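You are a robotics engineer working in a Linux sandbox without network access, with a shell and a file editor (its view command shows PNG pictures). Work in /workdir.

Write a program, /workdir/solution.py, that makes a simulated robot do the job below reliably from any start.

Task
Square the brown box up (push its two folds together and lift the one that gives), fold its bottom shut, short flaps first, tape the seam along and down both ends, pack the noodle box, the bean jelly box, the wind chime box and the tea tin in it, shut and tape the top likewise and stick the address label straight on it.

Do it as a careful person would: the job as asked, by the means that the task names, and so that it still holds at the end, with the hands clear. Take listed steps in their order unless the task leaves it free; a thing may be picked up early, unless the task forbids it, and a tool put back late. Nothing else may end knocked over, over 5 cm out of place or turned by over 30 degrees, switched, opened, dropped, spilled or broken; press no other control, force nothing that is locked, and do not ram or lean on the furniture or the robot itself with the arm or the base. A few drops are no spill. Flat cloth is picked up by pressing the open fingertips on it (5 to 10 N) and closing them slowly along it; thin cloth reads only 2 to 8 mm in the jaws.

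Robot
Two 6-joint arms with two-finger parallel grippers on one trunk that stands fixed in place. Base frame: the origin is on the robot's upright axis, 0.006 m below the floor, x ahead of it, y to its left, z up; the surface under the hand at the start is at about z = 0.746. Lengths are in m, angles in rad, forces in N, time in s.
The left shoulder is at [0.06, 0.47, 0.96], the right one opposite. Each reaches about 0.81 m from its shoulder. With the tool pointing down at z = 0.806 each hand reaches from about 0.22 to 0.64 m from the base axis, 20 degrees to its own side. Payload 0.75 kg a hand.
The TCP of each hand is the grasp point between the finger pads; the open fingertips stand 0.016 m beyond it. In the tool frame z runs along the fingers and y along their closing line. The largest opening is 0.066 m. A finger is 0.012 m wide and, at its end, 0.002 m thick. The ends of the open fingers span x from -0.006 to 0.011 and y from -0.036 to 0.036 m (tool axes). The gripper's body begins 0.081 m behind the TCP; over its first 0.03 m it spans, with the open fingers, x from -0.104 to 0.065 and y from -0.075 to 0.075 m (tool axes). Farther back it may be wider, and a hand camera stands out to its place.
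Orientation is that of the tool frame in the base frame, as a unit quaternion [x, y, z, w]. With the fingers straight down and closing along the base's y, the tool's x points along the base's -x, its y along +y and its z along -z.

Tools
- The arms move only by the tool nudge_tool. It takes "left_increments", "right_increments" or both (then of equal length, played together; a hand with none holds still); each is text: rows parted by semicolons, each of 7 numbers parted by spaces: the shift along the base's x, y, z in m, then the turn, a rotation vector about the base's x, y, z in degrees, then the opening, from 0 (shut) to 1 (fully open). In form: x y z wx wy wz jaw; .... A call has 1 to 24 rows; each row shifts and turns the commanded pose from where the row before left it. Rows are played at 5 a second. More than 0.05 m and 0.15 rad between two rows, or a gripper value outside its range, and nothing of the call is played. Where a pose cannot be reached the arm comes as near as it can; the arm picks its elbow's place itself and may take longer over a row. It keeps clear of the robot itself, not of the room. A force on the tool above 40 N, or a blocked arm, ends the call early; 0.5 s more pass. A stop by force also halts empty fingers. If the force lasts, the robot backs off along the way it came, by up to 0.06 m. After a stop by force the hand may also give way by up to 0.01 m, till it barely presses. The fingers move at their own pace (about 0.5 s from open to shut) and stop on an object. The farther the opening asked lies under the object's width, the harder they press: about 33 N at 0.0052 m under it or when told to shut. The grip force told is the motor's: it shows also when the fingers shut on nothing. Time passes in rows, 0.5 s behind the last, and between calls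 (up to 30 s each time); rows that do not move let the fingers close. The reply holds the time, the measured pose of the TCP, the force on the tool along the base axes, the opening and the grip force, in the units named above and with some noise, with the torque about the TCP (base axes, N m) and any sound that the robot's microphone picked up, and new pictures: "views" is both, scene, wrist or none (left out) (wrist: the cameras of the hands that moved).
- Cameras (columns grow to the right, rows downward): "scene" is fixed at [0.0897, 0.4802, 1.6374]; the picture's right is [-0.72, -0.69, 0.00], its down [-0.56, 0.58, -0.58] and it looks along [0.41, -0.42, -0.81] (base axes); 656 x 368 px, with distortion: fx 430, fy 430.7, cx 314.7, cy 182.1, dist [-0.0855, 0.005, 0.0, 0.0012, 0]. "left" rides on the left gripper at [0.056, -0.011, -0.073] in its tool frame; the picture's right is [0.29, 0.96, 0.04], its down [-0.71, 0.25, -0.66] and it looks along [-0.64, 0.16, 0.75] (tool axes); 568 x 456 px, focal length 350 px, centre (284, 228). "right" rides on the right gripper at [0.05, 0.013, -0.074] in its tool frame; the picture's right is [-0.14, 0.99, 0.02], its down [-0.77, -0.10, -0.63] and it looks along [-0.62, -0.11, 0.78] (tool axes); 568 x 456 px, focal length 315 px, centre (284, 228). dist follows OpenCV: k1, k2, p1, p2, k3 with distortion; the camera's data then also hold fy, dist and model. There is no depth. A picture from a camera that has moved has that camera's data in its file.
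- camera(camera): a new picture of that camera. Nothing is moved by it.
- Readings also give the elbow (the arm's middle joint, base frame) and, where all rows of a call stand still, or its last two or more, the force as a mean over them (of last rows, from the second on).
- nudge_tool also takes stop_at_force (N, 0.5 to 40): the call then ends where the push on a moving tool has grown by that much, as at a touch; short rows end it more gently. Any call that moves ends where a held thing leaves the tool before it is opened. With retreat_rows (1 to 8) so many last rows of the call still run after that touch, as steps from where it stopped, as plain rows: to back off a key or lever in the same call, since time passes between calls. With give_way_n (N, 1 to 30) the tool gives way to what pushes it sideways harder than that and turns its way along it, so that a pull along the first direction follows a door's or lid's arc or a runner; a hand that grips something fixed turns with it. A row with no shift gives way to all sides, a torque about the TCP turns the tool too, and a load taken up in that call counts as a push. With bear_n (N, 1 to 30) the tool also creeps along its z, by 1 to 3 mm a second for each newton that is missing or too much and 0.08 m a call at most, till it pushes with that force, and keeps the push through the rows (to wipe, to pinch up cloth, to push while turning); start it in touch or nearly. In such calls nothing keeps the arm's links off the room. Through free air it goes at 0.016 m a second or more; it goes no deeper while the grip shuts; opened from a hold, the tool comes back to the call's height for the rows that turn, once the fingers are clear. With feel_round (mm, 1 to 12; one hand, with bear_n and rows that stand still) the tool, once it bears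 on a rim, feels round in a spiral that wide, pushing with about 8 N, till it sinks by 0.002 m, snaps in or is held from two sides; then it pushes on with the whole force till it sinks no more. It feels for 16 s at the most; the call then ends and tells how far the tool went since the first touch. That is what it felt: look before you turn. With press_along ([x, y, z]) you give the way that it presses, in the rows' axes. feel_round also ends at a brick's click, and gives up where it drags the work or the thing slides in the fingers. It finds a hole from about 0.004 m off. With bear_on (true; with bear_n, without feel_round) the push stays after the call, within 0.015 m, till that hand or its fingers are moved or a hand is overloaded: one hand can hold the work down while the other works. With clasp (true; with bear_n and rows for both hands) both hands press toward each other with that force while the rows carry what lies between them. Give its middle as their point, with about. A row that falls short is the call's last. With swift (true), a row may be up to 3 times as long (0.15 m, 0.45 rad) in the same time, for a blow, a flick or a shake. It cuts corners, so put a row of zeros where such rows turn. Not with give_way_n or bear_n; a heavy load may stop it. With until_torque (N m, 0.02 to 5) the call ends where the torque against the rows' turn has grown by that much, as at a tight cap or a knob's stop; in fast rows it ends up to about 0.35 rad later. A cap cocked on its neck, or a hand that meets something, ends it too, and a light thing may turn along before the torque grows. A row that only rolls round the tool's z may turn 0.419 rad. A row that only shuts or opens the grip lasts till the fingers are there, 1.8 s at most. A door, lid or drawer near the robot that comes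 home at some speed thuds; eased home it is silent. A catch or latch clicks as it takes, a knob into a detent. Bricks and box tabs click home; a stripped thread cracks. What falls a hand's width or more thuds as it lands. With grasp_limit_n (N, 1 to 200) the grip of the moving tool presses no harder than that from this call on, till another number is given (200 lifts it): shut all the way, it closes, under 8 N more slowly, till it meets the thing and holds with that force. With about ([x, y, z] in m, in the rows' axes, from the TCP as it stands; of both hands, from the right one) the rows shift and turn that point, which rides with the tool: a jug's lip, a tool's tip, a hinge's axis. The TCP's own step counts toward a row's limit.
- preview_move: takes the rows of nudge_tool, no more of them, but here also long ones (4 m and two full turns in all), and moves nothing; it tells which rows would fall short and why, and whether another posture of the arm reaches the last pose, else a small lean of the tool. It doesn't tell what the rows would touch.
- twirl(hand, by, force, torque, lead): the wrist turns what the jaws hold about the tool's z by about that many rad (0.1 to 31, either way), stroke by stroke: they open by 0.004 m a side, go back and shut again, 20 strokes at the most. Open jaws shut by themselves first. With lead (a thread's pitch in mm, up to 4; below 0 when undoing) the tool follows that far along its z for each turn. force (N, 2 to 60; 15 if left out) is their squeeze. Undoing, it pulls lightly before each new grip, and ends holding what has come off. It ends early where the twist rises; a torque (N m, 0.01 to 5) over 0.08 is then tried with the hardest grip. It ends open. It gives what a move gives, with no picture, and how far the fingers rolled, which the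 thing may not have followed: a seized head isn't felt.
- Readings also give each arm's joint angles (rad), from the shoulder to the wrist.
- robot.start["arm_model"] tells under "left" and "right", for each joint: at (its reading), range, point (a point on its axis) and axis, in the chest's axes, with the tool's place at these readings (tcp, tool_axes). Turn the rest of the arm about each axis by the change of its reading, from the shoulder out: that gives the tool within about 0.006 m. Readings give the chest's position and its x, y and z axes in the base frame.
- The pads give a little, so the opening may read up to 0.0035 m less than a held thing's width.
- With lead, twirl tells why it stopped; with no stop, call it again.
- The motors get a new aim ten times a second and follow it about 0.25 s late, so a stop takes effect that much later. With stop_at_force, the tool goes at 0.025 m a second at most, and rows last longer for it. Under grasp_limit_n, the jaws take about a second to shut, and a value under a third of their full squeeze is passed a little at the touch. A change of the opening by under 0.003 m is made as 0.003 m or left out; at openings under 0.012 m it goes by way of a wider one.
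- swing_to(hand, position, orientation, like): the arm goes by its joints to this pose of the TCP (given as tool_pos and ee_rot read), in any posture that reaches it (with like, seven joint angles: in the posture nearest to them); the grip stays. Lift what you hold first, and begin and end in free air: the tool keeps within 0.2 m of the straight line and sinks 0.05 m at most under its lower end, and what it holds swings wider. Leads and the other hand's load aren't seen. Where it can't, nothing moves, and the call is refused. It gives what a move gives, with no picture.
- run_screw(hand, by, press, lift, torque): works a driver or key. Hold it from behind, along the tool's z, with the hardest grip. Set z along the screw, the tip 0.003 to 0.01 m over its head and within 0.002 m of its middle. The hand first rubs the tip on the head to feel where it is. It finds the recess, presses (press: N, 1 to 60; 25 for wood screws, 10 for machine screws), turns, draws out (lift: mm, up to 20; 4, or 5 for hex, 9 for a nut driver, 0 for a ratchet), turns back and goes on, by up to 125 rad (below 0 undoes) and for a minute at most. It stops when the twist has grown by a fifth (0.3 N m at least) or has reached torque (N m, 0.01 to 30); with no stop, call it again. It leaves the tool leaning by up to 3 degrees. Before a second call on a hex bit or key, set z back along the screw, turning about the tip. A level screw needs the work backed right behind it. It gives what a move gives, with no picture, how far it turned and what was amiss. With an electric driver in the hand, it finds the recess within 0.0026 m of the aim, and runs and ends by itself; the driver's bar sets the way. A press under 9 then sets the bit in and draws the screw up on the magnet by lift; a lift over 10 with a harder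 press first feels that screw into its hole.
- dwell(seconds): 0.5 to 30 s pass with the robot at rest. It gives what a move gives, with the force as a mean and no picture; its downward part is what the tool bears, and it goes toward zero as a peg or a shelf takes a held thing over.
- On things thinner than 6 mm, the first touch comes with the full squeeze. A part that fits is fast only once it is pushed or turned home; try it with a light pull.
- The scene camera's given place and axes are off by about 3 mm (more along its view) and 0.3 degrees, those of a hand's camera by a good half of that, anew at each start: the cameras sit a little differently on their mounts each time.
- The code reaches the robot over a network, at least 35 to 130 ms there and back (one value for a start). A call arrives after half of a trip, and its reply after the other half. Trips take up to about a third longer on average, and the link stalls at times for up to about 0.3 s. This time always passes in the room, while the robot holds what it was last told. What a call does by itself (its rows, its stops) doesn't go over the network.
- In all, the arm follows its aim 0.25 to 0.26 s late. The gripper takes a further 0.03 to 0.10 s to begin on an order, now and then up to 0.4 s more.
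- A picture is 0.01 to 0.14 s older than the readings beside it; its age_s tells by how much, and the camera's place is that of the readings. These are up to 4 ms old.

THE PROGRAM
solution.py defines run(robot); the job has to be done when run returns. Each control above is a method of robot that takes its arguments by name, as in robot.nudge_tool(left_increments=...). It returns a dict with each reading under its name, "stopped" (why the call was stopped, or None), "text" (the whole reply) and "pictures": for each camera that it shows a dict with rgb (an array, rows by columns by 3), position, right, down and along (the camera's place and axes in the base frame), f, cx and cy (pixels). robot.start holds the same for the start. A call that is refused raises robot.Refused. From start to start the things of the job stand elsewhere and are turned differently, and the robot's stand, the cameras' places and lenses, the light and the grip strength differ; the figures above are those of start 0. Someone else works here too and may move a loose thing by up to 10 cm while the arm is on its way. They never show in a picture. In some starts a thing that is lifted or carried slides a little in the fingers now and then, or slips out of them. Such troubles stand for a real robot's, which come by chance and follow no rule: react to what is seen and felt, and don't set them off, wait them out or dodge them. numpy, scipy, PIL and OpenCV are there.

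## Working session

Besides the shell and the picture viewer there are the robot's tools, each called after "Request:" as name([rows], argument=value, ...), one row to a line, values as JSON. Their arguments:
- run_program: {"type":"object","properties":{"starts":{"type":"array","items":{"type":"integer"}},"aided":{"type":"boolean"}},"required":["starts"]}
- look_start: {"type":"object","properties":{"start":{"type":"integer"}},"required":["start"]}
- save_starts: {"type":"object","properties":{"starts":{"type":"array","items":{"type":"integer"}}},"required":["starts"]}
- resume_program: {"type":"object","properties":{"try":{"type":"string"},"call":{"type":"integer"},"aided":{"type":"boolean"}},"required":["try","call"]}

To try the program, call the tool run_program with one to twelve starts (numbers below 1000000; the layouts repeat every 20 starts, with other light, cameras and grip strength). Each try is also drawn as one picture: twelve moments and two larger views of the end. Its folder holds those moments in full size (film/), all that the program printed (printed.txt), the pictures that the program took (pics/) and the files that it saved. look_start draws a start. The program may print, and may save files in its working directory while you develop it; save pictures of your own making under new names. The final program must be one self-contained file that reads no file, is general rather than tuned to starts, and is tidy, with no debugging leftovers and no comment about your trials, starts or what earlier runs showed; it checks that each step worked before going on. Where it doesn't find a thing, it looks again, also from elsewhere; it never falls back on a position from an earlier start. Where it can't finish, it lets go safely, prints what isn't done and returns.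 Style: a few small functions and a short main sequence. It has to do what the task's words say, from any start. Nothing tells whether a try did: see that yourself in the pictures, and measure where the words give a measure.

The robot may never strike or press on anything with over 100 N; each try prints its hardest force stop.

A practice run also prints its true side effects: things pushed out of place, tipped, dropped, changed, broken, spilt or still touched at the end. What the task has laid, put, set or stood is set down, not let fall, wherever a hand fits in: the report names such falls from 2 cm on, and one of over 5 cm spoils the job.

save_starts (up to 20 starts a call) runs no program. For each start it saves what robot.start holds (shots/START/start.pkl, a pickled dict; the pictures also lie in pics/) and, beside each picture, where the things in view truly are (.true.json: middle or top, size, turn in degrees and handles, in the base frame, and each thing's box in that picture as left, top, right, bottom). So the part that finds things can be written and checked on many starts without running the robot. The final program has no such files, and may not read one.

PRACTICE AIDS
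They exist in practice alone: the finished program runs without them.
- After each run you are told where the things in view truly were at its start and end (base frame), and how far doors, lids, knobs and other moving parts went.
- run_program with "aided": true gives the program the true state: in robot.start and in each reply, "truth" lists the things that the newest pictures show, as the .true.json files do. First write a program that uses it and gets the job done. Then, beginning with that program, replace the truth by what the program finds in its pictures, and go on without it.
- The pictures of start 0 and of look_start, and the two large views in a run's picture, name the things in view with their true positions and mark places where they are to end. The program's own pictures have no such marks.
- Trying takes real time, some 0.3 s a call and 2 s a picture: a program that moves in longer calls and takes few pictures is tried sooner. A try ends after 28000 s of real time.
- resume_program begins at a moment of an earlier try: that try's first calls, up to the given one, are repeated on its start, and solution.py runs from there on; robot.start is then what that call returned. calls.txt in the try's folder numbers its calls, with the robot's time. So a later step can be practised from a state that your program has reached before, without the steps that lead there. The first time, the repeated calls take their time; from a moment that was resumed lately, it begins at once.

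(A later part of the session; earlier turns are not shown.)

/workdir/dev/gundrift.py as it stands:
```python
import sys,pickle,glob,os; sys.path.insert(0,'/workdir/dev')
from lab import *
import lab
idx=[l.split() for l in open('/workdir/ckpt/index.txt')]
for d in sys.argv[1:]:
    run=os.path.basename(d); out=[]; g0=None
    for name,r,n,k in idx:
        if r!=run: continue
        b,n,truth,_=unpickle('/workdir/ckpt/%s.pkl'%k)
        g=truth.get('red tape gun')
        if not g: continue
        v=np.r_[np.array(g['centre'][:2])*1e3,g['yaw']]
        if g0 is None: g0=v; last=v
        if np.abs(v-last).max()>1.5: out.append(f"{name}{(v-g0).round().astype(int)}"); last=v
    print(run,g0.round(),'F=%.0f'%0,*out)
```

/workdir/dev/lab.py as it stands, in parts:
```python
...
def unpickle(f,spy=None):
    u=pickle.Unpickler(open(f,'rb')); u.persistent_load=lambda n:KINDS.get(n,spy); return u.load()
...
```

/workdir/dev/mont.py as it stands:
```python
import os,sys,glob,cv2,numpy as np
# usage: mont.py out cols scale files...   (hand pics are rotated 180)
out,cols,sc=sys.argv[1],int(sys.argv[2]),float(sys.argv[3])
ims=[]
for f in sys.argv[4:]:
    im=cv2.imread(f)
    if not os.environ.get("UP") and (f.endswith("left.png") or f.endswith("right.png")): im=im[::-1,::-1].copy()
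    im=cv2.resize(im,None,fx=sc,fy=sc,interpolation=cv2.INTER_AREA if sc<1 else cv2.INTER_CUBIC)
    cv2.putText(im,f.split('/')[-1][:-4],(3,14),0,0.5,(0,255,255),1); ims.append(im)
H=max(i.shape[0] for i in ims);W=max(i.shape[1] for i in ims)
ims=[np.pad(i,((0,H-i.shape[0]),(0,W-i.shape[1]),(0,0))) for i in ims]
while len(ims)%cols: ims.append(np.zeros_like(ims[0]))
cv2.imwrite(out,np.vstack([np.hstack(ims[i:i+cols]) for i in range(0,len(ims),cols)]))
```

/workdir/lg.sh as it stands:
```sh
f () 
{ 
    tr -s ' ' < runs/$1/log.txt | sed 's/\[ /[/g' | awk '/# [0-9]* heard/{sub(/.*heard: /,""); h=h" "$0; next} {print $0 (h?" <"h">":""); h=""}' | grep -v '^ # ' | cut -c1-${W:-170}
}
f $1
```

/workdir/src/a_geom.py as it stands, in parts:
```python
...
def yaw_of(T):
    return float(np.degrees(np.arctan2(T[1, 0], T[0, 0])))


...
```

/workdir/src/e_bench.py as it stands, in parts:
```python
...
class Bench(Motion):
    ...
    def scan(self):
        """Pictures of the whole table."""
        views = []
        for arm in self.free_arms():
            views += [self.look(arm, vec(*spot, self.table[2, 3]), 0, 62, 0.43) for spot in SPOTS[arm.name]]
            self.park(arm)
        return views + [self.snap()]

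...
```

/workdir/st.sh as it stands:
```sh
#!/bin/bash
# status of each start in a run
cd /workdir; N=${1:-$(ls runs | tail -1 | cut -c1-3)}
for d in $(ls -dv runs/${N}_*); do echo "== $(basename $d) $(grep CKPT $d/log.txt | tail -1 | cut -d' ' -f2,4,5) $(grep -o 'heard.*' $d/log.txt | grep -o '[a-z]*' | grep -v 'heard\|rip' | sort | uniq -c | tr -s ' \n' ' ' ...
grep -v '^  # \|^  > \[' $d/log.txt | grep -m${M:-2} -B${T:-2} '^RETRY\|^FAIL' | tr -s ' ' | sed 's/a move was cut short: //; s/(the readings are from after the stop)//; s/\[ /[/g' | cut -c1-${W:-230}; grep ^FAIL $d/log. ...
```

Request:
run_program(starts=[31,32,33,35,37,39], aided=true)

```text
start 31: the program ran to its end; ended at 1167 s after 653 calls; force stops 1, the hardest at 40 N; side effects: none; picture: runs/166_start31/film.png
truly, at the start (base frame, m): brown box middle [0.446, 0.055, 0.735], turned -97.0 degrees; noodle box middle [0.396, 0.216, 0.749], turned 85.0 degrees; brown box inside top [0.402, 0.06, 0.817], turned -97.0 degrees; bean jelly box middle [0.309, 0.321, 0.748], turned -92.0 degrees; wind chime box middle [0.358, 0.428, 0.759], turned 89.0 degrees; tea tin middle [0.348, -0.247, 0.768], turned -67.0 degrees; address label middle [0.504, 0.391, 0.808], turned -95.0 degrees; brown box back bottom flap middle [0.337, -0.093, 0.744], turned to 0.0 degrees (shut 90.0, open 0.0); brown box back wall middle [0.427, -0.104, 0.744], turned to 178.0 degrees (shut 90.0, open 0.0); label feeder middle [0.53, 0.388, 0.771], turned -95.0 degrees; brown box front bottom flap middle [0.356, 0.066, 0.735], turned to 0.0 degrees (shut 90.0, open 0.0); brown box back top flap middle [0.518, -0.115, 0.744], turned to 0.0 degrees (shut 90.0, open 0.0); brown box left bottom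 flap middle [0.363, 0.1, 0.742], turned to 0.0 degrees (shut 90.0, open 0.0); brown box left wall middle [0.45, 0.09, 0.742], turned to 2.0 degrees (shut 90.0, open 0.0); brown box front top flap middle [0.537, 0.044, 0.735], turned to 0.0 degrees (shut 90.0, open 0.0); brown box left top flap middle [0.537, 0.08, 0.742], turned to 0.0 degrees (shut 90.0, open 0.0)
truly, at the end (base frame, m): noodle box middle [0.266, 0.534, 0.749], turned 15.0 degrees; brown box inside top [0.372, 0.112, 0.817], turned -88.0 degrees; bean jelly box middle [0.297, 0.337, 0.748], turned -27.0 degrees; wind chime box middle [0.358, 0.428, 0.759], turned 89.0 degrees; tea tin middle [0.418, -0.465, 0.768], turned -71.0 degrees; address label middle [0.504, 0.391, 0.808], turned -95.0 degrees; magazine bundle middle [0.453, 0.572, 0.752], turned -84.0 degrees; label feeder middle [0.53, 0.388, 0.771], turned -95.0 degrees
truly, parts that move: brown box back bottom flap turns from 90 (shut) to 0 (open) degrees: 0 at the start, 0 to 0.5 on the way, 0.4 at the end; brown box back wall turns from 90 (shut) to 0 (open) degrees: 178 at the start, 178 to 178 on the way, 178 at the end; brown box front bottom flap turns from 90 (shut) to 0 (open) degrees: 0 at the start, 0 to 0 on the way, -0 at the end; brown box back top flap turns from 90 (shut) to 0 (open) degrees: 0 at the start, 0 to 0 on the way, 0 at the end; brown box left bottom flap turns from 90 (shut) to 0 (open) degrees: 0 at the start, 0 to 0.4 on the way, 0.4 at the end; brown box left wall turns from 90 (shut) to 0 (open) degrees: 2 at the start, 2 to 2 on the way, 2 at the end; brown box front top flap turns from 90 (shut) to 0 (open) degrees: 0 at the start, 0 to 0 on the way, 0 at the end; brown box left top flap turns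 from 90 (shut) to 0 (open) degrees: 0 at the start, 0 to 0 on the way, 0 at the end

start 32: the program ran to its end; ended at 1450 s after 733 calls; force stops 0; side effects: none; picture: runs/166_start32/film.png
truly, at the start (base frame, m): brown box middle [0.446, -0.034, 0.744], turned -77.0 degrees; noodle box middle [0.437, 0.189, 0.758], turned 100.0 degrees; brown box inside top [0.403, -0.044, 0.826], turned -77.0 degrees; bean jelly box middle [0.64, 0.262, 0.757], turned 151.0 degrees; wind chime box middle [0.527, 0.284, 0.768], turned 172.0 degrees; tea tin middle [0.294, -0.281, 0.777], turned -67.0 degrees; address label middle [0.639, 0.099, 0.818], turned -77.0 degrees; brown box front bottom flap middle [0.357, -0.054, 0.744], turned to 0.0 degrees (shut 90.0, open 0.0); brown box left bottom flap middle [0.353, -0.019, 0.751], turned to 0.0 degrees (shut 90.0, open 0.0); brown box back bottom flap middle [0.392, -0.21, 0.754], turned to 0.0 degrees (shut 90.0, open 0.0); brown box left wall middle [0.438, 0.0, 0.751], turned to 2.0 degrees (shut 90.0, open 0.0); brown box back wall middle [0.481, -0.19, 0.754], turned to 178.0 degrees (shut 90.0, open 0.0); brown box left top flap middle [0.524, 0.019, 0.751], turned to 0.0 degrees (shut 90.0, open 0.0); brown box front top flap middle [0.535, -0.014, 0.744], turned to 0.0 degrees (shut 90.0, open 0.0); brown box back top flap middle [0.57, -0.17, 0.754], turned to 0.0 degrees (shut 90.0, open 0.0); label feeder middle [0.664, 0.105, 0.78], turned -77.0 degrees
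truly, at the end (base frame, m): brown box middle [0.469, -0.045, 0.795], turned -36.0 degrees; address label middle [0.401, -0.132, 0.847], turned -126.0 degrees; red tape gun middle [0.489, -0.459, 0.771], turned 35.0 degrees; magazine bundle middle [0.564, 0.451, 0.759], turned -103.0 degrees
truly, parts that move: brown box front bottom flap turns from 90 (shut) to 0 (open) degrees: 0 at the start, -1 to 90.3 on the way, 90 at the end; brown box left bottom flap turns from 90 (shut) to 0 (open) degrees: 0 at the start, 0 to 148.3 on the way, 89.7 at the end; brown box back bottom flap turns from 90 (shut) to 0 (open) degrees: 0 at the start, 0 to 90.3 on the way, 90 at the end; brown box left wall turns from 90 (shut) to 0 (open) degrees: 2 at the start, 2 to 135 on the way, 92.1 at the end; brown box back wall turns from 90 (shut) to 0 (open) degrees: 178 at the start, 45 to 178 on the way, 87.9 at the end; brown box left top flap turns from 90 (shut) to 0 (open) degrees: 0 at the start, -64.9 to 103.5 on the way, 89.9 at the end; brown box front top flap turns from 90 (shut) to 0 (open) degrees: 0 at the start, -91.2 to 90.3 on the way, 90.2 at the end; brown box back top flap turns from 90 (shut) to 0 (open) degrees: 0 at the start, -89.3 to 90.5 on the way, 90.2 at the end

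start 33: the program ran to its end; ended at 1349 s after 701 calls; force stops 0; side effects: none; picture: runs/166_start33/film.png
truly, at the start (base frame, m): brown box middle [0.468, 0.025, 0.744], turned -97.0 degrees; noodle box middle [0.418, 0.201, 0.758], turned -89.0 degrees; brown box inside top [0.424, 0.031, 0.825], turned -97.0 degrees; bean jelly box middle [0.373, 0.325, 0.757], turned 100.0 degrees; wind chime box middle [0.406, 0.411, 0.769], turned -87.0 degrees; tea tin middle [0.316, -0.291, 0.778], turned -101.0 degrees; address label middle [0.596, 0.258, 0.817], turned -75.0 degrees; brown box back bottom flap middle [0.357, -0.122, 0.753], turned to 0.0 degrees (shut 90.0, open 0.0); brown box right bottom flap middle [0.356, -0.157, 0.747], turned to -0.0 degrees (shut 90.0, open 0.0); brown box back wall middle [0.447, -0.134, 0.753], turned to 178.0 degrees (shut 90.0, open 0.0); brown box right wall middle [0.443, -0.169, 0.747], turned to 2.0 degrees (shut 90.0, open 0.0); brown box front bottom flap middle [0.377, 0.037, 0.744], turned to 0.0 degrees (shut 90.0, open 0.0); brown box left bottom flap middle [0.386, 0.071, 0.75], turned to 0.0 degrees (shut 90.0, open 0.0); brown box left wall middle [0.473, 0.06, 0.75], turned to 2.0 degrees (shut 90.0, open 0.0); brown box back top flap middle [0.538, -0.145, 0.753], turned to 0.0 degrees (shut 90.0, open 0.0); brown box right top flap middle [0.53, -0.18, 0.747], turned to -0.0 degrees (shut 90.0, open 0.0)
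truly, at the end (base frame, m): brown box middle [0.477, 0.037, 0.794], turned -37.0 degrees; address label middle [0.404, -0.051, 0.847], turned -127.0 degrees; magazine bundle middle [0.51, 0.549, 0.758], turned -90.0 degrees; red tape gun middle [0.514, -0.389, 0.771], turned -19.0 degrees
truly, parts that move: brown box back bottom flap turns from 90 (shut) to 0 (open) degrees: 0 at the start, 0 to 90.3 on the way, 90 at the end; brown box right bottom flap turns from 90 (shut) to 0 (open) degrees: -0 at the start, -0 to 148 on the way, 89.7 at the end; brown box back wall turns from 90 (shut) to 0 (open) degrees: 178 at the start, 45 to 178 on the way, 87.9 at the end; brown box right wall turns from 90 (shut) to 0 (open) degrees: 2 at the start, 2 to 135 on the way, 92.1 at the end; brown box front bottom flap turns from 90 (shut) to 0 (open) degrees: 0 at the start, 0 to 90.3 on the way, 90 at the end; brown box left bottom flap turns from 90 (shut) to 0 (open) degrees: 0 at the start, 0 to 147.2 on the way, 89.7 at the end; brown box left wall turns from 90 (shut) to 0 (open) degrees: 2 at the start, 2 to 135 on the way, 92.1 at the end; brown box back top flap turns from 90 (shut) to 0 (open) degrees: 0 at the start, -85.9 to 90.4 on the way, 90.2 at the end

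start 35: the program ran to its end; ended at 1464 s after 761 calls; force stops 0; side effects: none; picture: runs/166_start35/film.png
truly, at the start (base frame, m): brown box middle [0.403, 0.101, 0.75], turned -90.0 degrees; noodle box middle [0.326, 0.408, 0.763], turned -26.0 degrees; brown box inside top [0.359, 0.101, 0.831], turned -90.0 degrees; bean jelly box middle [0.367, 0.271, 0.762], turned 86.0 degrees; wind chime box middle [0.507, 0.436, 0.773], turned -164.0 degrees; tea tin middle [0.297, -0.213, 0.783], turned -79.0 degrees; address label middle [0.553, 0.331, 0.823], turned -90.0 degrees; brown box back bottom flap middle [0.313, -0.059, 0.759], turned to 0.0 degrees (shut 90.0, open 0.0); brown box back wall middle [0.404, -0.059, 0.759], turned to 178.0 degrees (shut 90.0, open 0.0); brown box front bottom flap middle [0.312, 0.1, 0.75], turned to 0.0 degrees (shut 90.0, open 0.0); brown box back top flap middle [0.495, -0.059, 0.759], turned to 0.0 degrees (shut 90.0, open 0.0); brown box left bottom flap middle [0.316, 0.136, 0.756], turned to 0.0 degrees (shut 90.0, open 0.0); brown box left wall middle [0.403, 0.136, 0.756], turned to 2.0 degrees (shut 90.0, open 0.0); brown box front top flap middle [0.495, 0.101, 0.75], turned to 0.0 degrees (shut 90.0, open 0.0); brown box left top flap middle [0.491, 0.136, 0.756], turned to 0.0 degrees (shut 90.0, open 0.0); red tape gun middle [0.443, -0.311, 0.777], turned 33.0 degrees
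truly, at the end (base frame, m): brown box middle [0.468, 0.032, 0.8], turned -37.0 degrees; address label middle [0.397, -0.058, 0.853], turned -127.0 degrees; magazine bundle middle [0.468, 0.604, 0.765], turned -90.0 degrees; red tape gun middle [0.431, -0.318, 0.777], turned 38.0 degrees; recycling crate middle [0.57, -0.541, 0.781], turned -89.0 degrees; label feeder middle [0.579, 0.331, 0.785], turned -90.0 degrees
truly, parts that move: brown box back bottom flap turns from 90 (shut) to 0 (open) degrees: 0 at the start, -0.7 to 90.3 on the way, 90 at the end; brown box back wall turns from 90 (shut) to 0 (open) degrees: 178 at the start, 45 to 178 on the way, 87.8 at the end; brown box front bottom flap turns from 90 (shut) to 0 (open) degrees: 0 at the start, -0.9 to 90.3 on the way, 90 at the end; brown box back top flap turns from 90 (shut) to 0 (open) degrees: 0 at the start, -87.9 to 90.4 on the way, 90.2 at the end; brown box left bottom flap turns from 90 (shut) to 0 (open) degrees: 0 at the start, 0 to 148.1 on the way, 89.7 at the end; brown box left wall turns from 90 (shut) to 0 (open) degrees: 2 at the start, 2 to 135 on the way, 92.2 at the end; brown box front top flap turns from 90 (shut) to 0 (open) degrees: 0 at the start, -90.3 to 90.3 on the way, 90.2 at the end; brown box left top flap turns from 90 (shut) to 0 (open) degrees: 0 at the start, -63.7 to 102 on the way, 89.9 at the end

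start 37: the program ran to its end; ended at 1544 s after 777 calls; force stops 0; side effects: none; picture: runs/166_start37/film.png
truly, at the start (base frame, m): brown box middle [0.391, 0.125, 0.749], turned -82.0 degrees; noodle box middle [0.587, 0.335, 0.764], turned -83.0 degrees; brown box inside top [0.346, 0.119, 0.831], turned -82.0 degrees; bean jelly box middle [0.644, 0.081, 0.763], turned 93.0 degrees; wind chime box middle [0.384, 0.363, 0.775], turned -61.0 degrees; tea tin middle [0.397, -0.217, 0.781], turned 1.0 degrees; address label middle [0.623, 0.207, 0.823], turned -97.0 degrees; brown box back bottom flap middle [0.322, -0.046, 0.759], turned to 0.0 degrees (shut 90.0, open 0.0); brown box back wall middle [0.412, -0.034, 0.759], turned to 178.0 degrees (shut 90.0, open 0.0); brown box back top flap middle [0.503, -0.021, 0.759], turned to 0.0 degrees (shut 90.0, open 0.0); brown box front bottom flap middle [0.3, 0.112, 0.749], turned to 0.0 degrees (shut 90.0, open 0.0); brown box left bottom flap middle [0.299, 0.148, 0.756], turned to 0.0 degrees (shut 90.0, open 0.0); brown box left wall middle [0.386, 0.159, 0.756], turned to 2.0 degrees (shut 90.0, open 0.0); brown box front top flap middle [0.481, 0.137, 0.749], turned to 0.0 degrees (shut 90.0, open 0.0); brown box left top flap middle [0.473, 0.171, 0.756], turned to 0.0 degrees (shut 90.0, open 0.0); magazine bundle middle [0.609, 0.471, 0.764], turned -89.0 degrees
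truly, at the end (base frame, m): brown box middle [0.468, 0.033, 0.8], turned -37.0 degrees; address label middle [0.397, -0.058, 0.853], turned -128.0 degrees; red tape gun middle [0.555, -0.46, 0.777], turned 23.0 degrees
truly, parts that move: brown box back bottom flap turns from 90 (shut) to 0 (open) degrees: 0 at the start, -1.5 to 90.3 on the way, 90 at the end; brown box back wall turns from 90 (shut) to 0 (open) degrees: 178 at the start, 45 to 178 on the way, 87.9 at the end; brown box back top flap turns from 90 (shut) to 0 (open) degrees: 0 at the start, -88.3 to 90.5 on the way, 90.2 at the end; brown box front bottom flap turns from 90 (shut) to 0 (open) degrees: 0 at the start, -1.5 to 90.3 on the way, 90 at the end; brown box left bottom flap turns from 90 (shut) to 0 (open) degrees: 0 at the start, 0 to 148.2 on the way, 89.7 at the end; brown box left wall turns from 90 (shut) to 0 (open) degrees: 2 at the start, 2 to 135 on the way, 92.1 at the end; brown box front top flap turns from 90 (shut) to 0 (open) degrees: 0 at the start, -87.2 to 90.3 on the way, 90.2 at the end; brown box left top flap turns from 90 (shut) to 0 (open) degrees: 0 at the start, -63.8 to 101.7 on the way, 89.9 at the end

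start 39: the program ran to its end; ended at 509 s after 354 calls; force stops 0; side effects: none; picture: runs/166_start39/film.png
truly, at the start (base frame, m): brown box middle [0.409, 0.058, 0.737], turned -84.0 degrees; noodle box middle [0.474, 0.418, 0.751], turned 100.0 degrees; brown box inside top [0.365, 0.054, 0.819], turned -84.0 degrees; bean jelly box middle [0.222, 0.46, 0.75], turned -173.0 degrees; wind chime box middle [0.298, 0.264, 0.762], turned -18.0 degrees; tea tin middle [0.319, -0.286, 0.77], turned -88.0 degrees; address label middle [0.536, 0.302, 0.81], turned -84.0 degrees; brown box front bottom flap middle [0.318, 0.049, 0.737], turned to 0.0 degrees (shut 90.0, open 0.0); brown box back bottom flap middle [0.334, -0.11, 0.746], turned to 0.0 degrees (shut 90.0, open 0.0); brown box left bottom flap middle [0.319, 0.085, 0.744], turned to 0.0 degrees (shut 90.0, open 0.0); brown box back wall middle [0.425, -0.101, 0.746], turned to 178.0 degrees (shut 90.0, open 0.0); brown box left wall middle [0.406, 0.093, 0.744], turned to 2.0 degrees (shut 90.0, open 0.0); brown box front top flap middle [0.5, 0.067, 0.737], turned to 0.0 degrees (shut 90.0, open 0.0); brown box back top flap middle [0.516, -0.092, 0.746], turned to 0.0 degrees (shut 90.0, open 0.0); brown box left top flap middle [0.493, 0.102, 0.744], turned to 0.0 degrees (shut 90.0, open 0.0); label feeder middle [0.562, 0.304, 0.773], turned -84.0 degrees
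truly, at the end (base frame, m): brown box middle [0.409, 0.058, 0.737], turned -84.0 degrees; noodle box middle [0.474, 0.418, 0.751], turned 100.0 degrees; brown box inside top [0.365, 0.054, 0.819], turned -84.0 degrees; bean jelly box middle [0.222, 0.46, 0.75], turned -173.0 degrees; wind chime box middle [0.298, 0.264, 0.762], turned -18.0 degrees; tea tin middle [0.319, -0.286, 0.77], turned -88.0 degrees; address label middle [0.536, 0.302, 0.81], turned -84.0 degrees; magazine bundle middle [0.426, 0.566, 0.752], turned 96.0 degrees; red tape gun middle [0.482, -0.367, 0.764], turned 24.0 degrees
truly, parts that move: brown box front bottom flap turns from 90 (shut) to 0 (open) degrees: 0 at the start, 0 to 0 on the way, 0 at the end; brown box back bottom flap turns from 90 (shut) to 0 (open) degrees: 0 at the start, 0 to 0 on the way, 0 at the end; brown box left bottom flap turns from 90 (shut) to 0 (open) degrees: 0 at the start, 0 to 0 on the way, 0 at the end; brown box back wall turns from 90 (shut) to 0 (open) degrees: 178 at the start, 178 to 178 on the way, 178 at the end; brown box left wall turns from 90 (shut) to 0 (open) degrees: 2 at the start, 2 to 2 on the way, 2 at the end; brown box front top flap turns from 90 (shut) to 0 (open) degrees: 0 at the start, 0 to 0 on the way, 0 at the end; brown box back top flap turns from 90 (shut) to 0 (open) degrees: 0 at the start, 0 to 0 on the way, 0 at the end; brown box left top flap turns from 90 (shut) to 0 (open) degrees: 0 at the start, 0 to 0 on the way, 0 at the end
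```

```bash
cd /workdir; W=190 ./lg.sh 166_start31 | head -90; echo ======; W=190 ./lg.sh 166_start39 | head -50
```

```text
 cal [-3.3 -7.1 0.3 -0.7] 0.95
 locate noodle [0 -7 -1] 0.93 
 locate jelly [2 -5 0] 0.85 
 locate chime [3 -6 -1] 0.91 
 locate tea [-5 -4 0] 0.64 
 locate tape [-7 -7 -1] 0.78 
 locate address [2 -8 -1] 0.89 
CKPT survey 166_start31 62 t=98
CKPT lay 166_start31 63 t=107
 locate tape [-9 -8 0] 0.75 near
 slide gun
 plan right 0.05 open=0.04 spin=180 pitc=0 roll=0 alon=0 
 close tape [-7 -7 -1] z0 [55] change [1.4 0.3]
 close tape [-8 -8 -1] z0 [46] change [2.1 11.4]
 gun home [-2. 74.] 2
 by [0.059 -0.045]
 aside tea tin [0.34 -0.25]
 locate tea [-6 -4 0] 0.77 near
 plan right 0.03 open=0.0645 spin=0 pitc=0 roll=0 alon=0 
 close tea [-6 -4 0] z0 [73] change [-0.9 0.5]
 to [0.4 -0.47]
 aside noodle bo [0.4 0.21]
 locate noodle [0 -7 -1] 0.88 near
 plan left 0.03 open=0.0633 spin=0 pitc=0 roll=0 alon=0 
 close noodle [0 -7 -1] z0 [92] change [0.1 -0.6]
 to [0.49 0.25]
 plan left 0.12 open=0.04 alon=0 firs=8 back=0 
 plan right 0.04 open=0.04 alon=0 firs=8 back=0 
 ! 140 a move was cut short: stopped in row 1 (right hand): the force on the tool passed its limit at 40 N (the readings are from after the stop); the comman
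RETRY 140 Blocked('a move was cut short: stopped in row 1 (right hand): the force on the tool passed its limit square_up:149><genexpr>:149>push_folds:92>feel_table:32>go:343>move:340>play:32
 box [91] moved [-0. -0.] 0 c=2 [0 -1 3 1] err [-3. -7. 1.] -0.6 c=2 b[-0 0 0 0] t[-0 0 0 0]
 locate noodle [0 -8 -1] 0.92 
 locate jelly [2 -6 0] 0.85 
 locate chime [3 -6 -1] 0.92 
 locate tea [-9 -6 0] 0.60 
 locate tape [-9 -8 -1] 0.77 
 locate address [3 -8 -1] 0.88 
 plan left 0.55 open=0.04 alon=0 firs=8 back=0 (card 15@20 strain 0.00@0/24 d=0.478 q=[0.5 0.5 1.5 0.3 1. -1.4]; gap 6@14)
 plan right 0.04 open=0.04 alon=0 firs=8 back=0 
 > gives 0.0221
 box [42, 45, 15, 87] moved [14. 115.] -8 c=1 [0 0 0 0] err [-4. -7. 1.] -0.6 c=2 b[-0 0 0 0] t[-0 0 0 0]
 aside noodle bo [0.49 0.25]
 locate noodle [1 -9 -1] 0.92 near
 plan left 0.08 open=0.0573 spin=180 pitc=0 roll=0 alon=0 
 close noodle [1 -9 -1] z0 [92] change [0.4 -0.6]
 to [0.47 0.25]
 plan left 0.64 open=0.04 alon=0 firs=8 back=0 (card 13@20 strain 0.00@0/24 d=0.472 q=[0.5 0.5 1.6 0.4 1. -1.4]; gap 5@15)
 plan right 0.04 open=0.04 alon=0 firs=8 back=0 
 > gives 0.0236
 box [40, 44, 13, 91] moved [18. 133.] -8 c=1 [1 0 0 0] err [-3. -7. 2.] -0.9 c=2 b[-0 0 0 0] t[-0 0 0 0]
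 aside noodle bo [0.47 0.25]
 locate noodle [1 -8 0] 0.90 near
 plan left 0.20 open=0.0573 spin=180 pitc=0 roll=0 alon=0 
 close noodle [2 -8 0] z0 [92] change [0.5 -0.3]
 to [0.29 0.2 ]
 plan left 0.04 open=0.04 alon=0 firs=8 back=0 
 plan right 0.04 open=0.04 alon=0 firs=8 back=0 
 > gives 0.0224
 box [9, 32, 12, 87] moved [19. 153.] -8 c=2 [0 0 1 0] err [-3. -6. 1.] -0.8 c=2 b[-0 0 0 0] t[-0 0 0 0]
 plan left 1.73 open=0.04 alon=0.015 firs=8 back=0 (card 14@20 strain 0.00@0/24 d=0.476 q=[0.4 0.5 1.5 0.4 1. -1.5]; gap -1@12)
 plan right 0.03 open=0.04 alon=0 firs=8 back=0 
 > gives 0.0208
 box [23, 21, 16, 89] moved [22. 121.] -8 c=1 [1 0 0 0] err [-3. -7. 1.] -0.6 c=2 b[-0 0 0 0] t[-0 0 0 0]
 aside noodle bo [0.29 0.2 ]
 locate noodle [0 -5 -1] 0.93 near
 plan left 0.12 open=0.0633 spin=0 pitc=20 roll=0 alon=0 
 close noodle [0 -4 -1] z0 [92] change [0.6 0.4]
 to [0.27 0.53]
 aside bean jell [0.31 0.32]
 locate jelly [2 -5 0] 0.78 near
 plan left 0.03 open=0.0573 spin=0 pitc=0 roll=0 alon=0 
 close jelly [2 -6 0] z0 [90] change [-0.7 -0.4]
 to [0.3 0.33]
 plan left 3.52 open=0 alon=0 firs=8 back=45 (card -2@17 strain 0.86@2/24 d=0.318 q=[0.5 0.6 2.2 3. 0.6 1.9]; gap -5@12)
RETRY 411 Trouble('the left hand has no room or no reach') square_up:149><genexpr>:149>push_folds:89>prepare:261>reach:57
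 box [94] moved [0. -1.] -0 c=2 [0 2 2 0] err [-2. -7. 0.] -0.9 c=2 b[-0 0 0 0] t[-0 0 0 0]
 locate noodle [4 -5 0] 0.88 
 locate jelly [3 -5 0] 0.89 
 locate chime [3 -6 -1] 0.90 
 locate tea [-9 -6 0] 0.59 
 locate tape [-8 -8 -1] 0.78 
 locate address [3 -8 -1] 0.88 
 plan left 0.04 open=0.03 bear=50 
 plan right 0.06 open=0.03 bear=50 
 box [92] moved [1. 10.] 1 c=2 [0 0 0 0] err [-4. -6. 0.] -0.7 c=2 b[-0 0 0 -0] t[-0 0 0 0]
 plan left 0.02 open=0.04 alon=0 firs=8 back=0 
 plan right 0.02 open=0.04 alon=0 firs=8 back=0 
 > gives 0.0255
 box [89] moved [-1. 12.] -0 c=2 [0 0 0 0] err [-4. -6. 1.] -1.0 c=2 b[-0 0 0 -0] t[-0 0 0 0]
 plan left 0.02 open=0.04 alon=0 firs=8 back=0 
======
 cal [5.9 -5.9 0.6 -0.4] 0.97
 locate noodle [10 -6 0] 0.79 
 locate jelly [198 -895 -74] 0.28 
 locate jelly [198 -895 -74] 0.20 near
 locate jelly [183 -868 -74] 0.19 near
 locate jelly [202 -895 -74] 0.27 
 locate jelly [199 -894 -74] 0.18 near
 locate jelly [197 -899 -73] 0.27 near
RETRY 110 Trouble('the bean jelly box is not to be found') survey:212>find:165
 cal [5.5 -5.7 0.1 -0.4] 0.96
 locate noodle [10 -6 -1] 0.83 
 locate jelly [201 -894 -74] 0.29 
 locate jelly [198 -895 -74] 0.23 near
 locate jelly [185 -867 -74] 0.18 near
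 locate jelly [197 -896 -74] 0.31 
 locate jelly [199 -894 -74] 0.19 near
 locate jelly [197 -899 -74] 0.27 near
RETRY 228 Trouble('the bean jelly box is not to be found') survey:212>find:165
 cal [5.6 -5.6 -0.2 -0.3] 0.96
 locate noodle [10 -6 0] 0.84 
 locate jelly [202 -894 -74] 0.28 
 locate jelly [198 -895 -74] 0.19 near
 locate jelly [185 -867 -74] 0.19 near
 locate jelly [202 -894 -74] 0.29 
 locate jelly [197 -895 -73] 0.20 near
 locate jelly [197 -899 -73] 0.27 near
RETRY 346 Trouble('the bean jelly box is not to be found') survey:212>find:165
FAIL Trouble('the bean jelly box is not to be found') persist:42>survey:212>find:165
```

```bash
cd /workdir && T=0 M=1 ./st.sh 166 | grep -v "start31\|start39" | head -20; grep "gun home" runs/166_*/log.txt; python3 dev/gundrift.py runs/166_start3[2357]
```

```text
RETRY 140 Blocked('stopped in row 1 (right hand): the force on the tool passed its limit square_up:149><genexpr>:149>push_folds:92>feel_table:32>go:343>move:340>play:328>call:299
FAIL Trouble('the box does not open') persist:42>square_up:150
== 166_start32 gun 725 t=1435  2 snap  !1
== 166_start33 gun 693 t=1335  2 snap  !1
== 166_start35 gun 753 t=1450  2 snap  !1
== 166_start37 gun 769 t=1530  2 snap  !2
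RETRY 110 Trouble('the bean jelly box is not to be found') survey:212>find:165
FAIL Trouble('the bean jelly box is not to be found') persist:42>survey:212>find:165
runs/166_start31/log.txt:  gun home [-2. 74.] 2
runs/166_start32/log.txt:  gun home [-17.   2.] -0
runs/166_start32/log.txt:  gun home [-32.   3.] -1
runs/166_start32/log.txt:  gun home [-21.   2.] -0
runs/166_start33/log.txt:  gun home [-7. 12.] -1
runs/166_start33/log.txt:  gun home [-11.  13.] -2
runs/166_start33/log.txt:  gun home [-17.  10.] -2
runs/166_start35/log.txt:  gun home [ 1. 30.] 0
runs/166_start35/log.txt:  gun home [ 1. 30.] 1
runs/166_start35/log.txt:  gun home [-1. 31.] 1
runs/166_start35/log.txt:  gun home [-17.  -1.] -4
runs/166_start37/log.txt:  gun home [-5.  5.] 5
runs/166_start37/log.txt:  gun home [-11.   8.] 6
166_start32 [ 511. -443.   35.] F=0 bottom[ 2 -1  0] top[ 1 -3  0] gun[-22 -16   0]
166_start33 [ 500. -375.  -21.] F=0 pushed[  4 -13   1] bottom[  8 -15   2] top[ 14 -14   2]
166_start35 [ 443. -311.   33.] F=0 pushed[  2 -34   0] top[  6 -33   0] gun[-12  -7   5]
166_start37 [ 541. -457.   28.] F=0 bottom[ 8 -3 -5] top[14 -3 -5]
```

```bash
cd /workdir && ls runs/166_start39/pics | head -20 | tr '\n' ' '; python3 dev/mont.py tmp/a.png 4 0.7 $(ls runs/166_start39/pics/*.png | sed -n '4,11p'); python3 - <<'E'
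import sys; sys.path.insert(0,'/workdir/dev')
from lab import *
v,b,t=unpickle('/workdir/runs/166_start39/scan.pkl')
print(b.table[:3,3],yaw_of(b.table), t['bean jelly box'])
E
```

```text
000_left.json 000_left.png 000_right.json 000_right.png 000_scene.json 000_scene.png 006_left.json 006_left.png 009_left.json 009_left.png 013_left.json 013_left.png 016_left.json 016_left.png 021_right.json 021_right.png 025_right.json 025_right.png 028_right.json 028_right.png [0.235 0.    0.735] 0.0 {'name': 'bean jelly box', 'centre': [0.222, 0.46, 0.75], 'size': [0.044, 0.125, 0.03], 'yaw': -173.0, 'tilt': 0, 'foot_top_z': [0.735, 0.765]}
```

View /workdir/tmp/a.png

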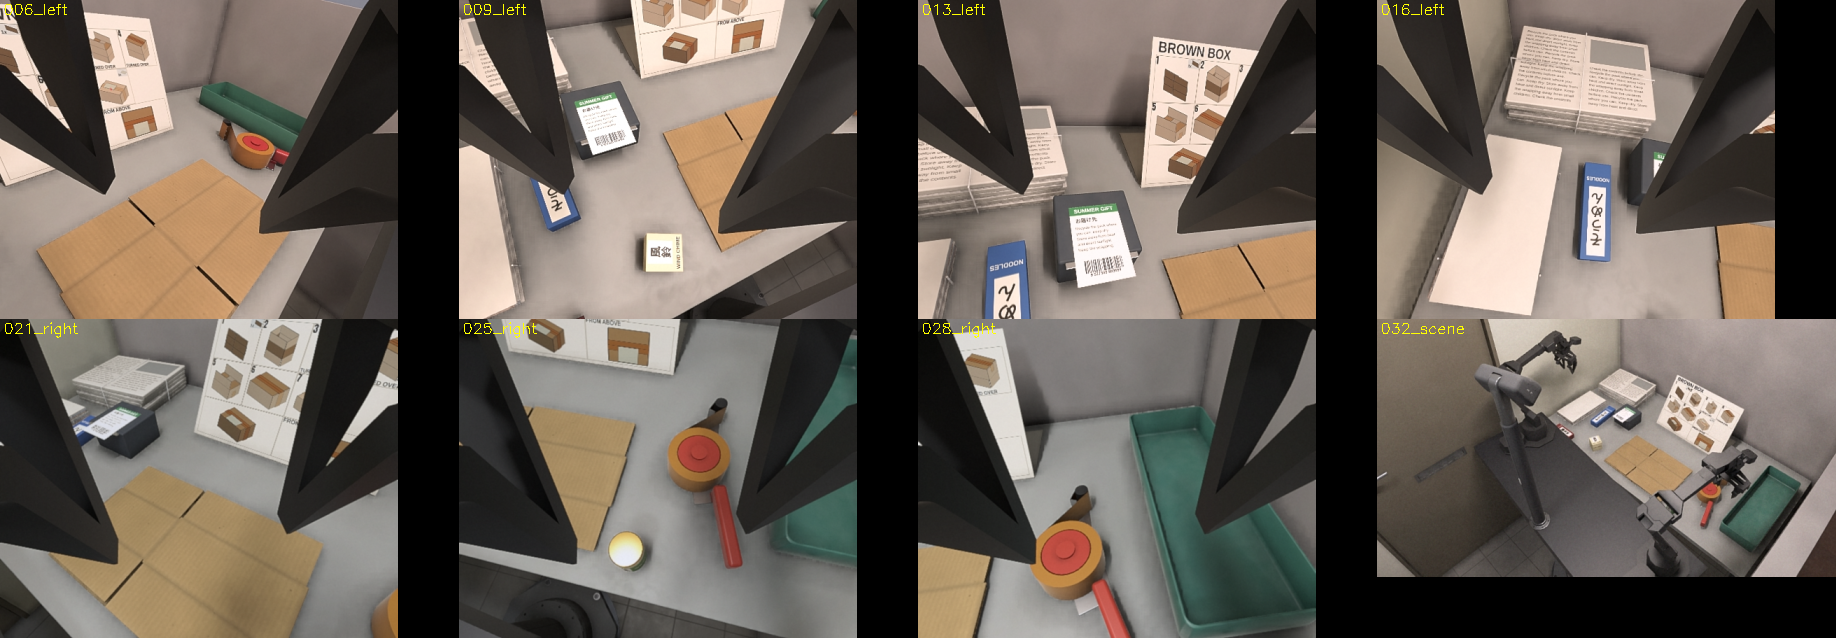

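Request:
save_starts(starts=[200,201,202,203,204,205,206,207,208,209,210,211,212,213,214,215,216,217,218,219])

```text
shots/200: start.pkl, pics/000_scene.true.json, pics/000_right.true.json, pics/000_left.true.json
shots/201: start.pkl, pics/000_scene.true.json, pics/000_right.true.json, pics/000_left.true.json
shots/202: start.pkl, pics/000_scene.true.json, pics/000_right.true.json, pics/000_left.true.json
shots/203: start.pkl, pics/000_scene.true.json, pics/000_right.true.json, pics/000_left.true.json
shots/204: start.pkl, pics/000_scene.true.json, pics/000_right.true.json, pics/000_left.true.json
shots/205: start.pkl, pics/000_scene.true.json, pics/000_right.true.json, pics/000_left.true.json
shots/206: start.pkl, pics/000_scene.true.json, pics/000_right.true.json, pics/000_left.true.json
shots/207: start.pkl, pics/000_scene.true.json, pics/000_right.true.json, pics/000_left.true.json
shots/208: start.pkl, pics/000_scene.true.json, pics/000_right.true.json, pics/000_left.true.json
shots/209: start.pkl, pics/000_scene.true.json, pics/000_right.true.json, pics/000_left.true.json
shots/210: start.pkl, pics/000_scene.true.json, pics/000_right.true.json, pics/000_left.true.json
shots/211: start.pkl, pics/000_scene.true.json, pics/000_right.true.json, pics/000_left.true.json
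shots/212: start.pkl, pics/000_scene.true.json, pics/000_right.true.json, pics/000_left.true.json
shots/213: start.pkl, pics/000_scene.true.json, pics/000_right.true.json, pics/000_left.true.json
shots/214: start.pkl, pics/000_scene.true.json, pics/000_right.true.json, pics/000_left.true.json
shots/215: start.pkl, pics/000_scene.true.json, pics/000_right.true.json, pics/000_left.true.json
shots/216: start.pkl, pics/000_scene.true.json, pics/000_right.true.json, pics/000_left.true.json
shots/217: start.pkl, pics/000_scene.true.json, pics/000_right.true.json, pics/000_left.true.json
shots/218: start.pkl, pics/000_scene.true.json, pics/000_right.true.json, pics/000_left.true.json
shots/219: start.pkl, pics/000_scene.true.json, pics/000_right.true.json, pics/000_left.true.json
```

```bash
cd /workdir && ls shots | tr '\n' ' '; cat dev/dry.py; cat dry.sh; cat dev/data.py | head -60
```

```text
0 1 10 11 114 12 13 134 14 15 154 16 17 18 19 2 200 201 202 203 204 205 206 207 208 209 210 211 212 213 214 215 216 217 218 219 3 4 5 6 7 8 9 """Kinematics-only run with true places: python3 dev/dry.py first last [layouts]"""
import sys,os,time; sys.path.insert(0,'/workdir/dev'); sys.path.insert(0,'/workdir')
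os.makedirs('/workdir/tmp/dry',exist_ok=True); os.chdir('/workdir/tmp/dry')
import lab; from data import *
import solution, tr; tr.TRACE.clear()
tr.log=lambda *a: OUT.append(' '.join(map(str,a)).strip()); tr.VERBOSE='-v' in sys.argv; args=[a for a in sys.argv[1:] if a!='-v']
class Fake:
    class Refused(Exception): pass
    def __init__(s,start): s.start=start; s.state=dict(start); s.t=0; s.n=0; s.truth={}
    def out(s,dt):
        s.t+=dt; s.n+=1
        for a in s.b.arms:
            s.state[a.name+'_joint angles']=np.insert(a.wanted,2,0); s.state[a.name+'_gripper_width']=a.opening; s.state[a.name+'_grasp_force']=22
            if a.opening==0:
                for t in s.b.things.values():
                    if norm(apply(t.T,t.kind.hold(t.size) if t.kind is not LABEL else (0,0,9))-apply(a.aim,TIP[:3,3]))<.035: s.state[a.name+'_gripper_width']=t.blocks()[-1].size[1]
                if a.cargo: s.state[a.name+'_gripper_width']=a.width
        return dict(s.state,text='',stopped=None)
    def swing_to(s,**k): return s.out(2)
    def nudge_tool(s,**k): return s.out(.6+max(v.count(';')+1 for v in k.values() if isinstance(v,str))/5)
    def dwell(s,seconds): return s.out(seconds)
Bench.snap=lambda b,arm=None: None
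Bench.locate=lambda b,kind,views,near=None:(b.things[kind],1)
Bench.refine=lambda b,t,*a:(t,1)
def fb(b,**k):
    for a in b.free_arms():
        b.look(a,b.box.T[:3,3],0,45,.38)
    return b.box
Bench.find_box=fb
if os.path.exists('/workdir/dev/dry_more.py'): exec(open('/workdir/dev/dry_more.py').read())
names=list(solution.steps); QUIET=[]
CACHE=args[0][0]=='+'; args[0]=args[0].lstrip('+')
if ':' in args[0]: first,args[0]=args[0].split(':'); QUIET=names[:names.index(first)]
if 'square' in QUIET: solution.steps['square']=lambda b: setattr(b,'box',lying_carton(*(apply(b.box.T,(.1,0,0))[:2]*(0,1)+(b.work_spot[0],0)),b.table[2,3],yaw_of(b.box.T),90))
SURVEYS={int(l.split()[1].split('start')[1])%20:l.split()[1] for l in open('/workdir/ckpt/index.txt') if l.startswith('survey')}
for s in map(int,args[1:] or range(20)):
    OUT=[]; f=Fake(pickle.load(open(f'/workdir/shots/{s%20}/start.pkl','rb'))); b=f.b=Bench(f); t0=time.time(); o=ckpt('survey',SURVEYS[s%20]); M=BASE; o.find_clutter(unpickle(f'/workdir/runs/{SURVEYS[s%20]}/scan.pkl')[0])
    if s>=20 or os.environ.get('SEED'):
        g=np.random.default_rng(s+1000*int(os.environ.get('SEED',0))); M=turn(Z,g.uniform(-7,6))@shift(g.uniform(.21,.37),g.uniform(-.02,.02),g.uniform(.73,.752))@inv(o.table); OUT.append('edge %.2f'%(M@o.table)[0,3])
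    b.box=o.box.at(M@o.box.T); b.table=M@o.table; b.things={k:t.moved(M) for k,t in o.things.items()}; b.clutter=apply(M,o.clutter)
    for a in b.arms: b.swing(a,PARKED)
    try:
        if CACHE: name='load'; b,f.state=unpickle(f'{s}_{QUIET[-1]}.pkl'); b.robot=f; f.b=b
        for name in names[len(QUIET) if CACHE else 1:names.index(args[0])+1]:
            k=len(OUT); solution.steps[name](b)
            b.robot=None; dump((b,{k:v for k,v in f.state.items() if k!='pictures'}),f'{s}_{name}.pkl'); b.robot=f
            OUT[:]=[o for o in OUT if not o.startswith(('>',)+('aside','to [','by [','bring','slide')*(not tr.VERBOSE))]
            if len(OUT)>k: OUT.insert(k,f'[{name}]')
            if name in QUIET and name!='lay': del OUT[k:]
    except Exception as e: OUT.append(f'FAIL [{name}] {e} @'+'>'.join(x.name for x in traceback.extract_tb(e.__traceback__) if '/src/' in x.filename))
    print(s,'t=%.0f cpu=%.0f'%(f.t,time.time()-t0),' | '.join(OUT),flush=True)
#!/bin/bash
# all layouts on two processors
cd /workdir; export OMP_NUM_THREADS=1 OPENBLAS_NUM_THREADS=1
python3 dev/dry.py "$@" 0 1 2 3 4 5 6 7 8 9 > tmp/d0.txt 2>&1 & python3 dev/dry.py "$@" 10 11 12 13 14 15 16 17 18 19 > tmp/d1.txt 2>&1; wait; cat tmp/d0.txt tmp/d1.txt | sed 's/ q=\[[^]]*\];//g; s/plan //g; s/open=0.0/o/g; s/ d=0.[0-9]*//g; s/t=[0-9]* cpu=//; s/ | /|/g; s/strain/s/g; s/gap 30@0//g; s/card 30@0//g; s/the \([a-z]*\) hand has no room or no reach//' | cut -c1-${W:-400}
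import sys; sys.path.insert(0,'/workdir/dev')
from lab import *
def surveys():
    for f in sorted(glob.glob('/workdir/runs/*/survey.pkl')):
        D=pickle.load(open(f,'rb')); arms={n:Arm(n,D['start']) for n in('left','right')}; V=[]
        for e in D['views']:
            for n,a in arms.items(): a.reading,a.width=e['states'][n]
            v=View(e['pic'],list(arms.values()),arms.get(e['cam'])); v.tag=e['tag']; v.cam=e['cam']; v.truth={t['name']:t for t in e['truth']}; V.append(v)
        yield f.split('/')[-2].split('start')[1],arms,V,D['truth']
def balance(V,z=.74):
    for cam in('scene','left','right'):
        W=[v for v in V if v.cam==cam]; w=np.median(np.vstack([v.table_grey(z) for v in W]),0)
        for v in W: v.white=w
def draw(v,bodies,hidden=None,colour=None,merged=True,zoom=None):
    im=np.ascontiguousarray(v.rgb.clip(0,255).astype(np.uint8)[...,::-1]); h=v.hidden() if hidden is None else hidden
    im[h]=im[h]*.5+(60,0,60)
    if colour: im=np.uint8(im*.6+colour(v)[...,None]*(0,100,100))
    w,n=outline_points(v,bodies,h,merged); P=v.project(w@np.vstack(bodies))
    if zoom:
        K=v.project(np.vstack(bodies)).clip(-50,700); c=(K.max(0)+K.min(0))/2; s=zoom/(np.ptp(K,axis=0).max()*1.3+10); M=np.array([[s,0,zoom/2-s*c[0]],[0,s,zoom/2-s*c[1]]]); im=cv2.warpAffine(im,M,(zoom,zoom),flags=cv2.INTER_CUBIC); P=P*s+M[:,2]
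    for p in P: cv2.circle(im,np.int32(p*8),8,(0,255,0),-1,cv2.LINE_AA,3)
    return im
def sheet(ims,cols,sc=1):
    ims=[cv2.resize(i,None,fx=sc,fy=sc,interpolation=cv2.INTER_AREA) for i in ims]; H=max(i.shape[0] for i in ims);W=max(i.shape[1] for i in ims)
    ims=[np.pad(i,((0,H-i.shape[0]),(0,W-i.shape[1]),(0,0))) for i in ims]
    while len(ims)%cols: ims.append(np.zeros_like(ims[0]))
    cv2.imwrite('/workdir/tmp/a.png',np.vstack([np.hstack(ims[i:i+cols]) for i in range(0,len(ims),cols)]))
def true_flatbox(T):
    P=[(-.08,0,'brown box'),(.0799,0,'brown box back wall'),(-.1151,0,'brown box left wall'),(.115,0,'brown box right wall')]
    for u,w,h in((-.08,'front',.0911),(.0799,'back',.0911),(-.1151,'left',.0872),(.115,'right',.0872)): P+=[(u,h,f'brown box {w} top flap'),(u,-h,f'brown box {w} bottom flap')]
    P=[p for p in P if p[2] in T]; A=np.array([complex(*p[:2]) for p in P]); B=np.array([complex(*T[p[2]]['centre'][:2]) for p in P])
    r=np.sum((B-B.mean())*np.conj(A-A.mean())); r/=abs(r); c=B.mean()-r*A.mean()
    z=np.mean([T[n]['centre'][2]-d for n,d in(('brown box',.002),('brown box back wall',.0116),('brown box left wall',.0088),('brown box right wall',.0048)) if n in T])
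    return vec(c.real,c.imag,z,np.degrees(np.angle(r)))
import json
TRUE={'noodle box':(NOODLES,90),'bean jelly box':(JELLY,90),'wind chime box':(CHIME,0),'tea tin':(TIN,0),'red tape gun':(GUN,0),'address label':(LABEL,0)}
def layouts():
    for s in range(20):
        T={}
        for f in glob.glob(f'/workdir/shots/{s}/pics/*.true.json'):
            J=json.load(open(f)); T.update({t['name']:t for t in (J if isinstance(J,list) else J['things'])})
        for f in glob.glob('/workdir/runs/*/survey.pkl'):
            if int(f.split('/')[-2].split('start')[1])%20==s: T={**pickle.load(open(f,'rb'))['truth'],**T}
        yield s,T
```

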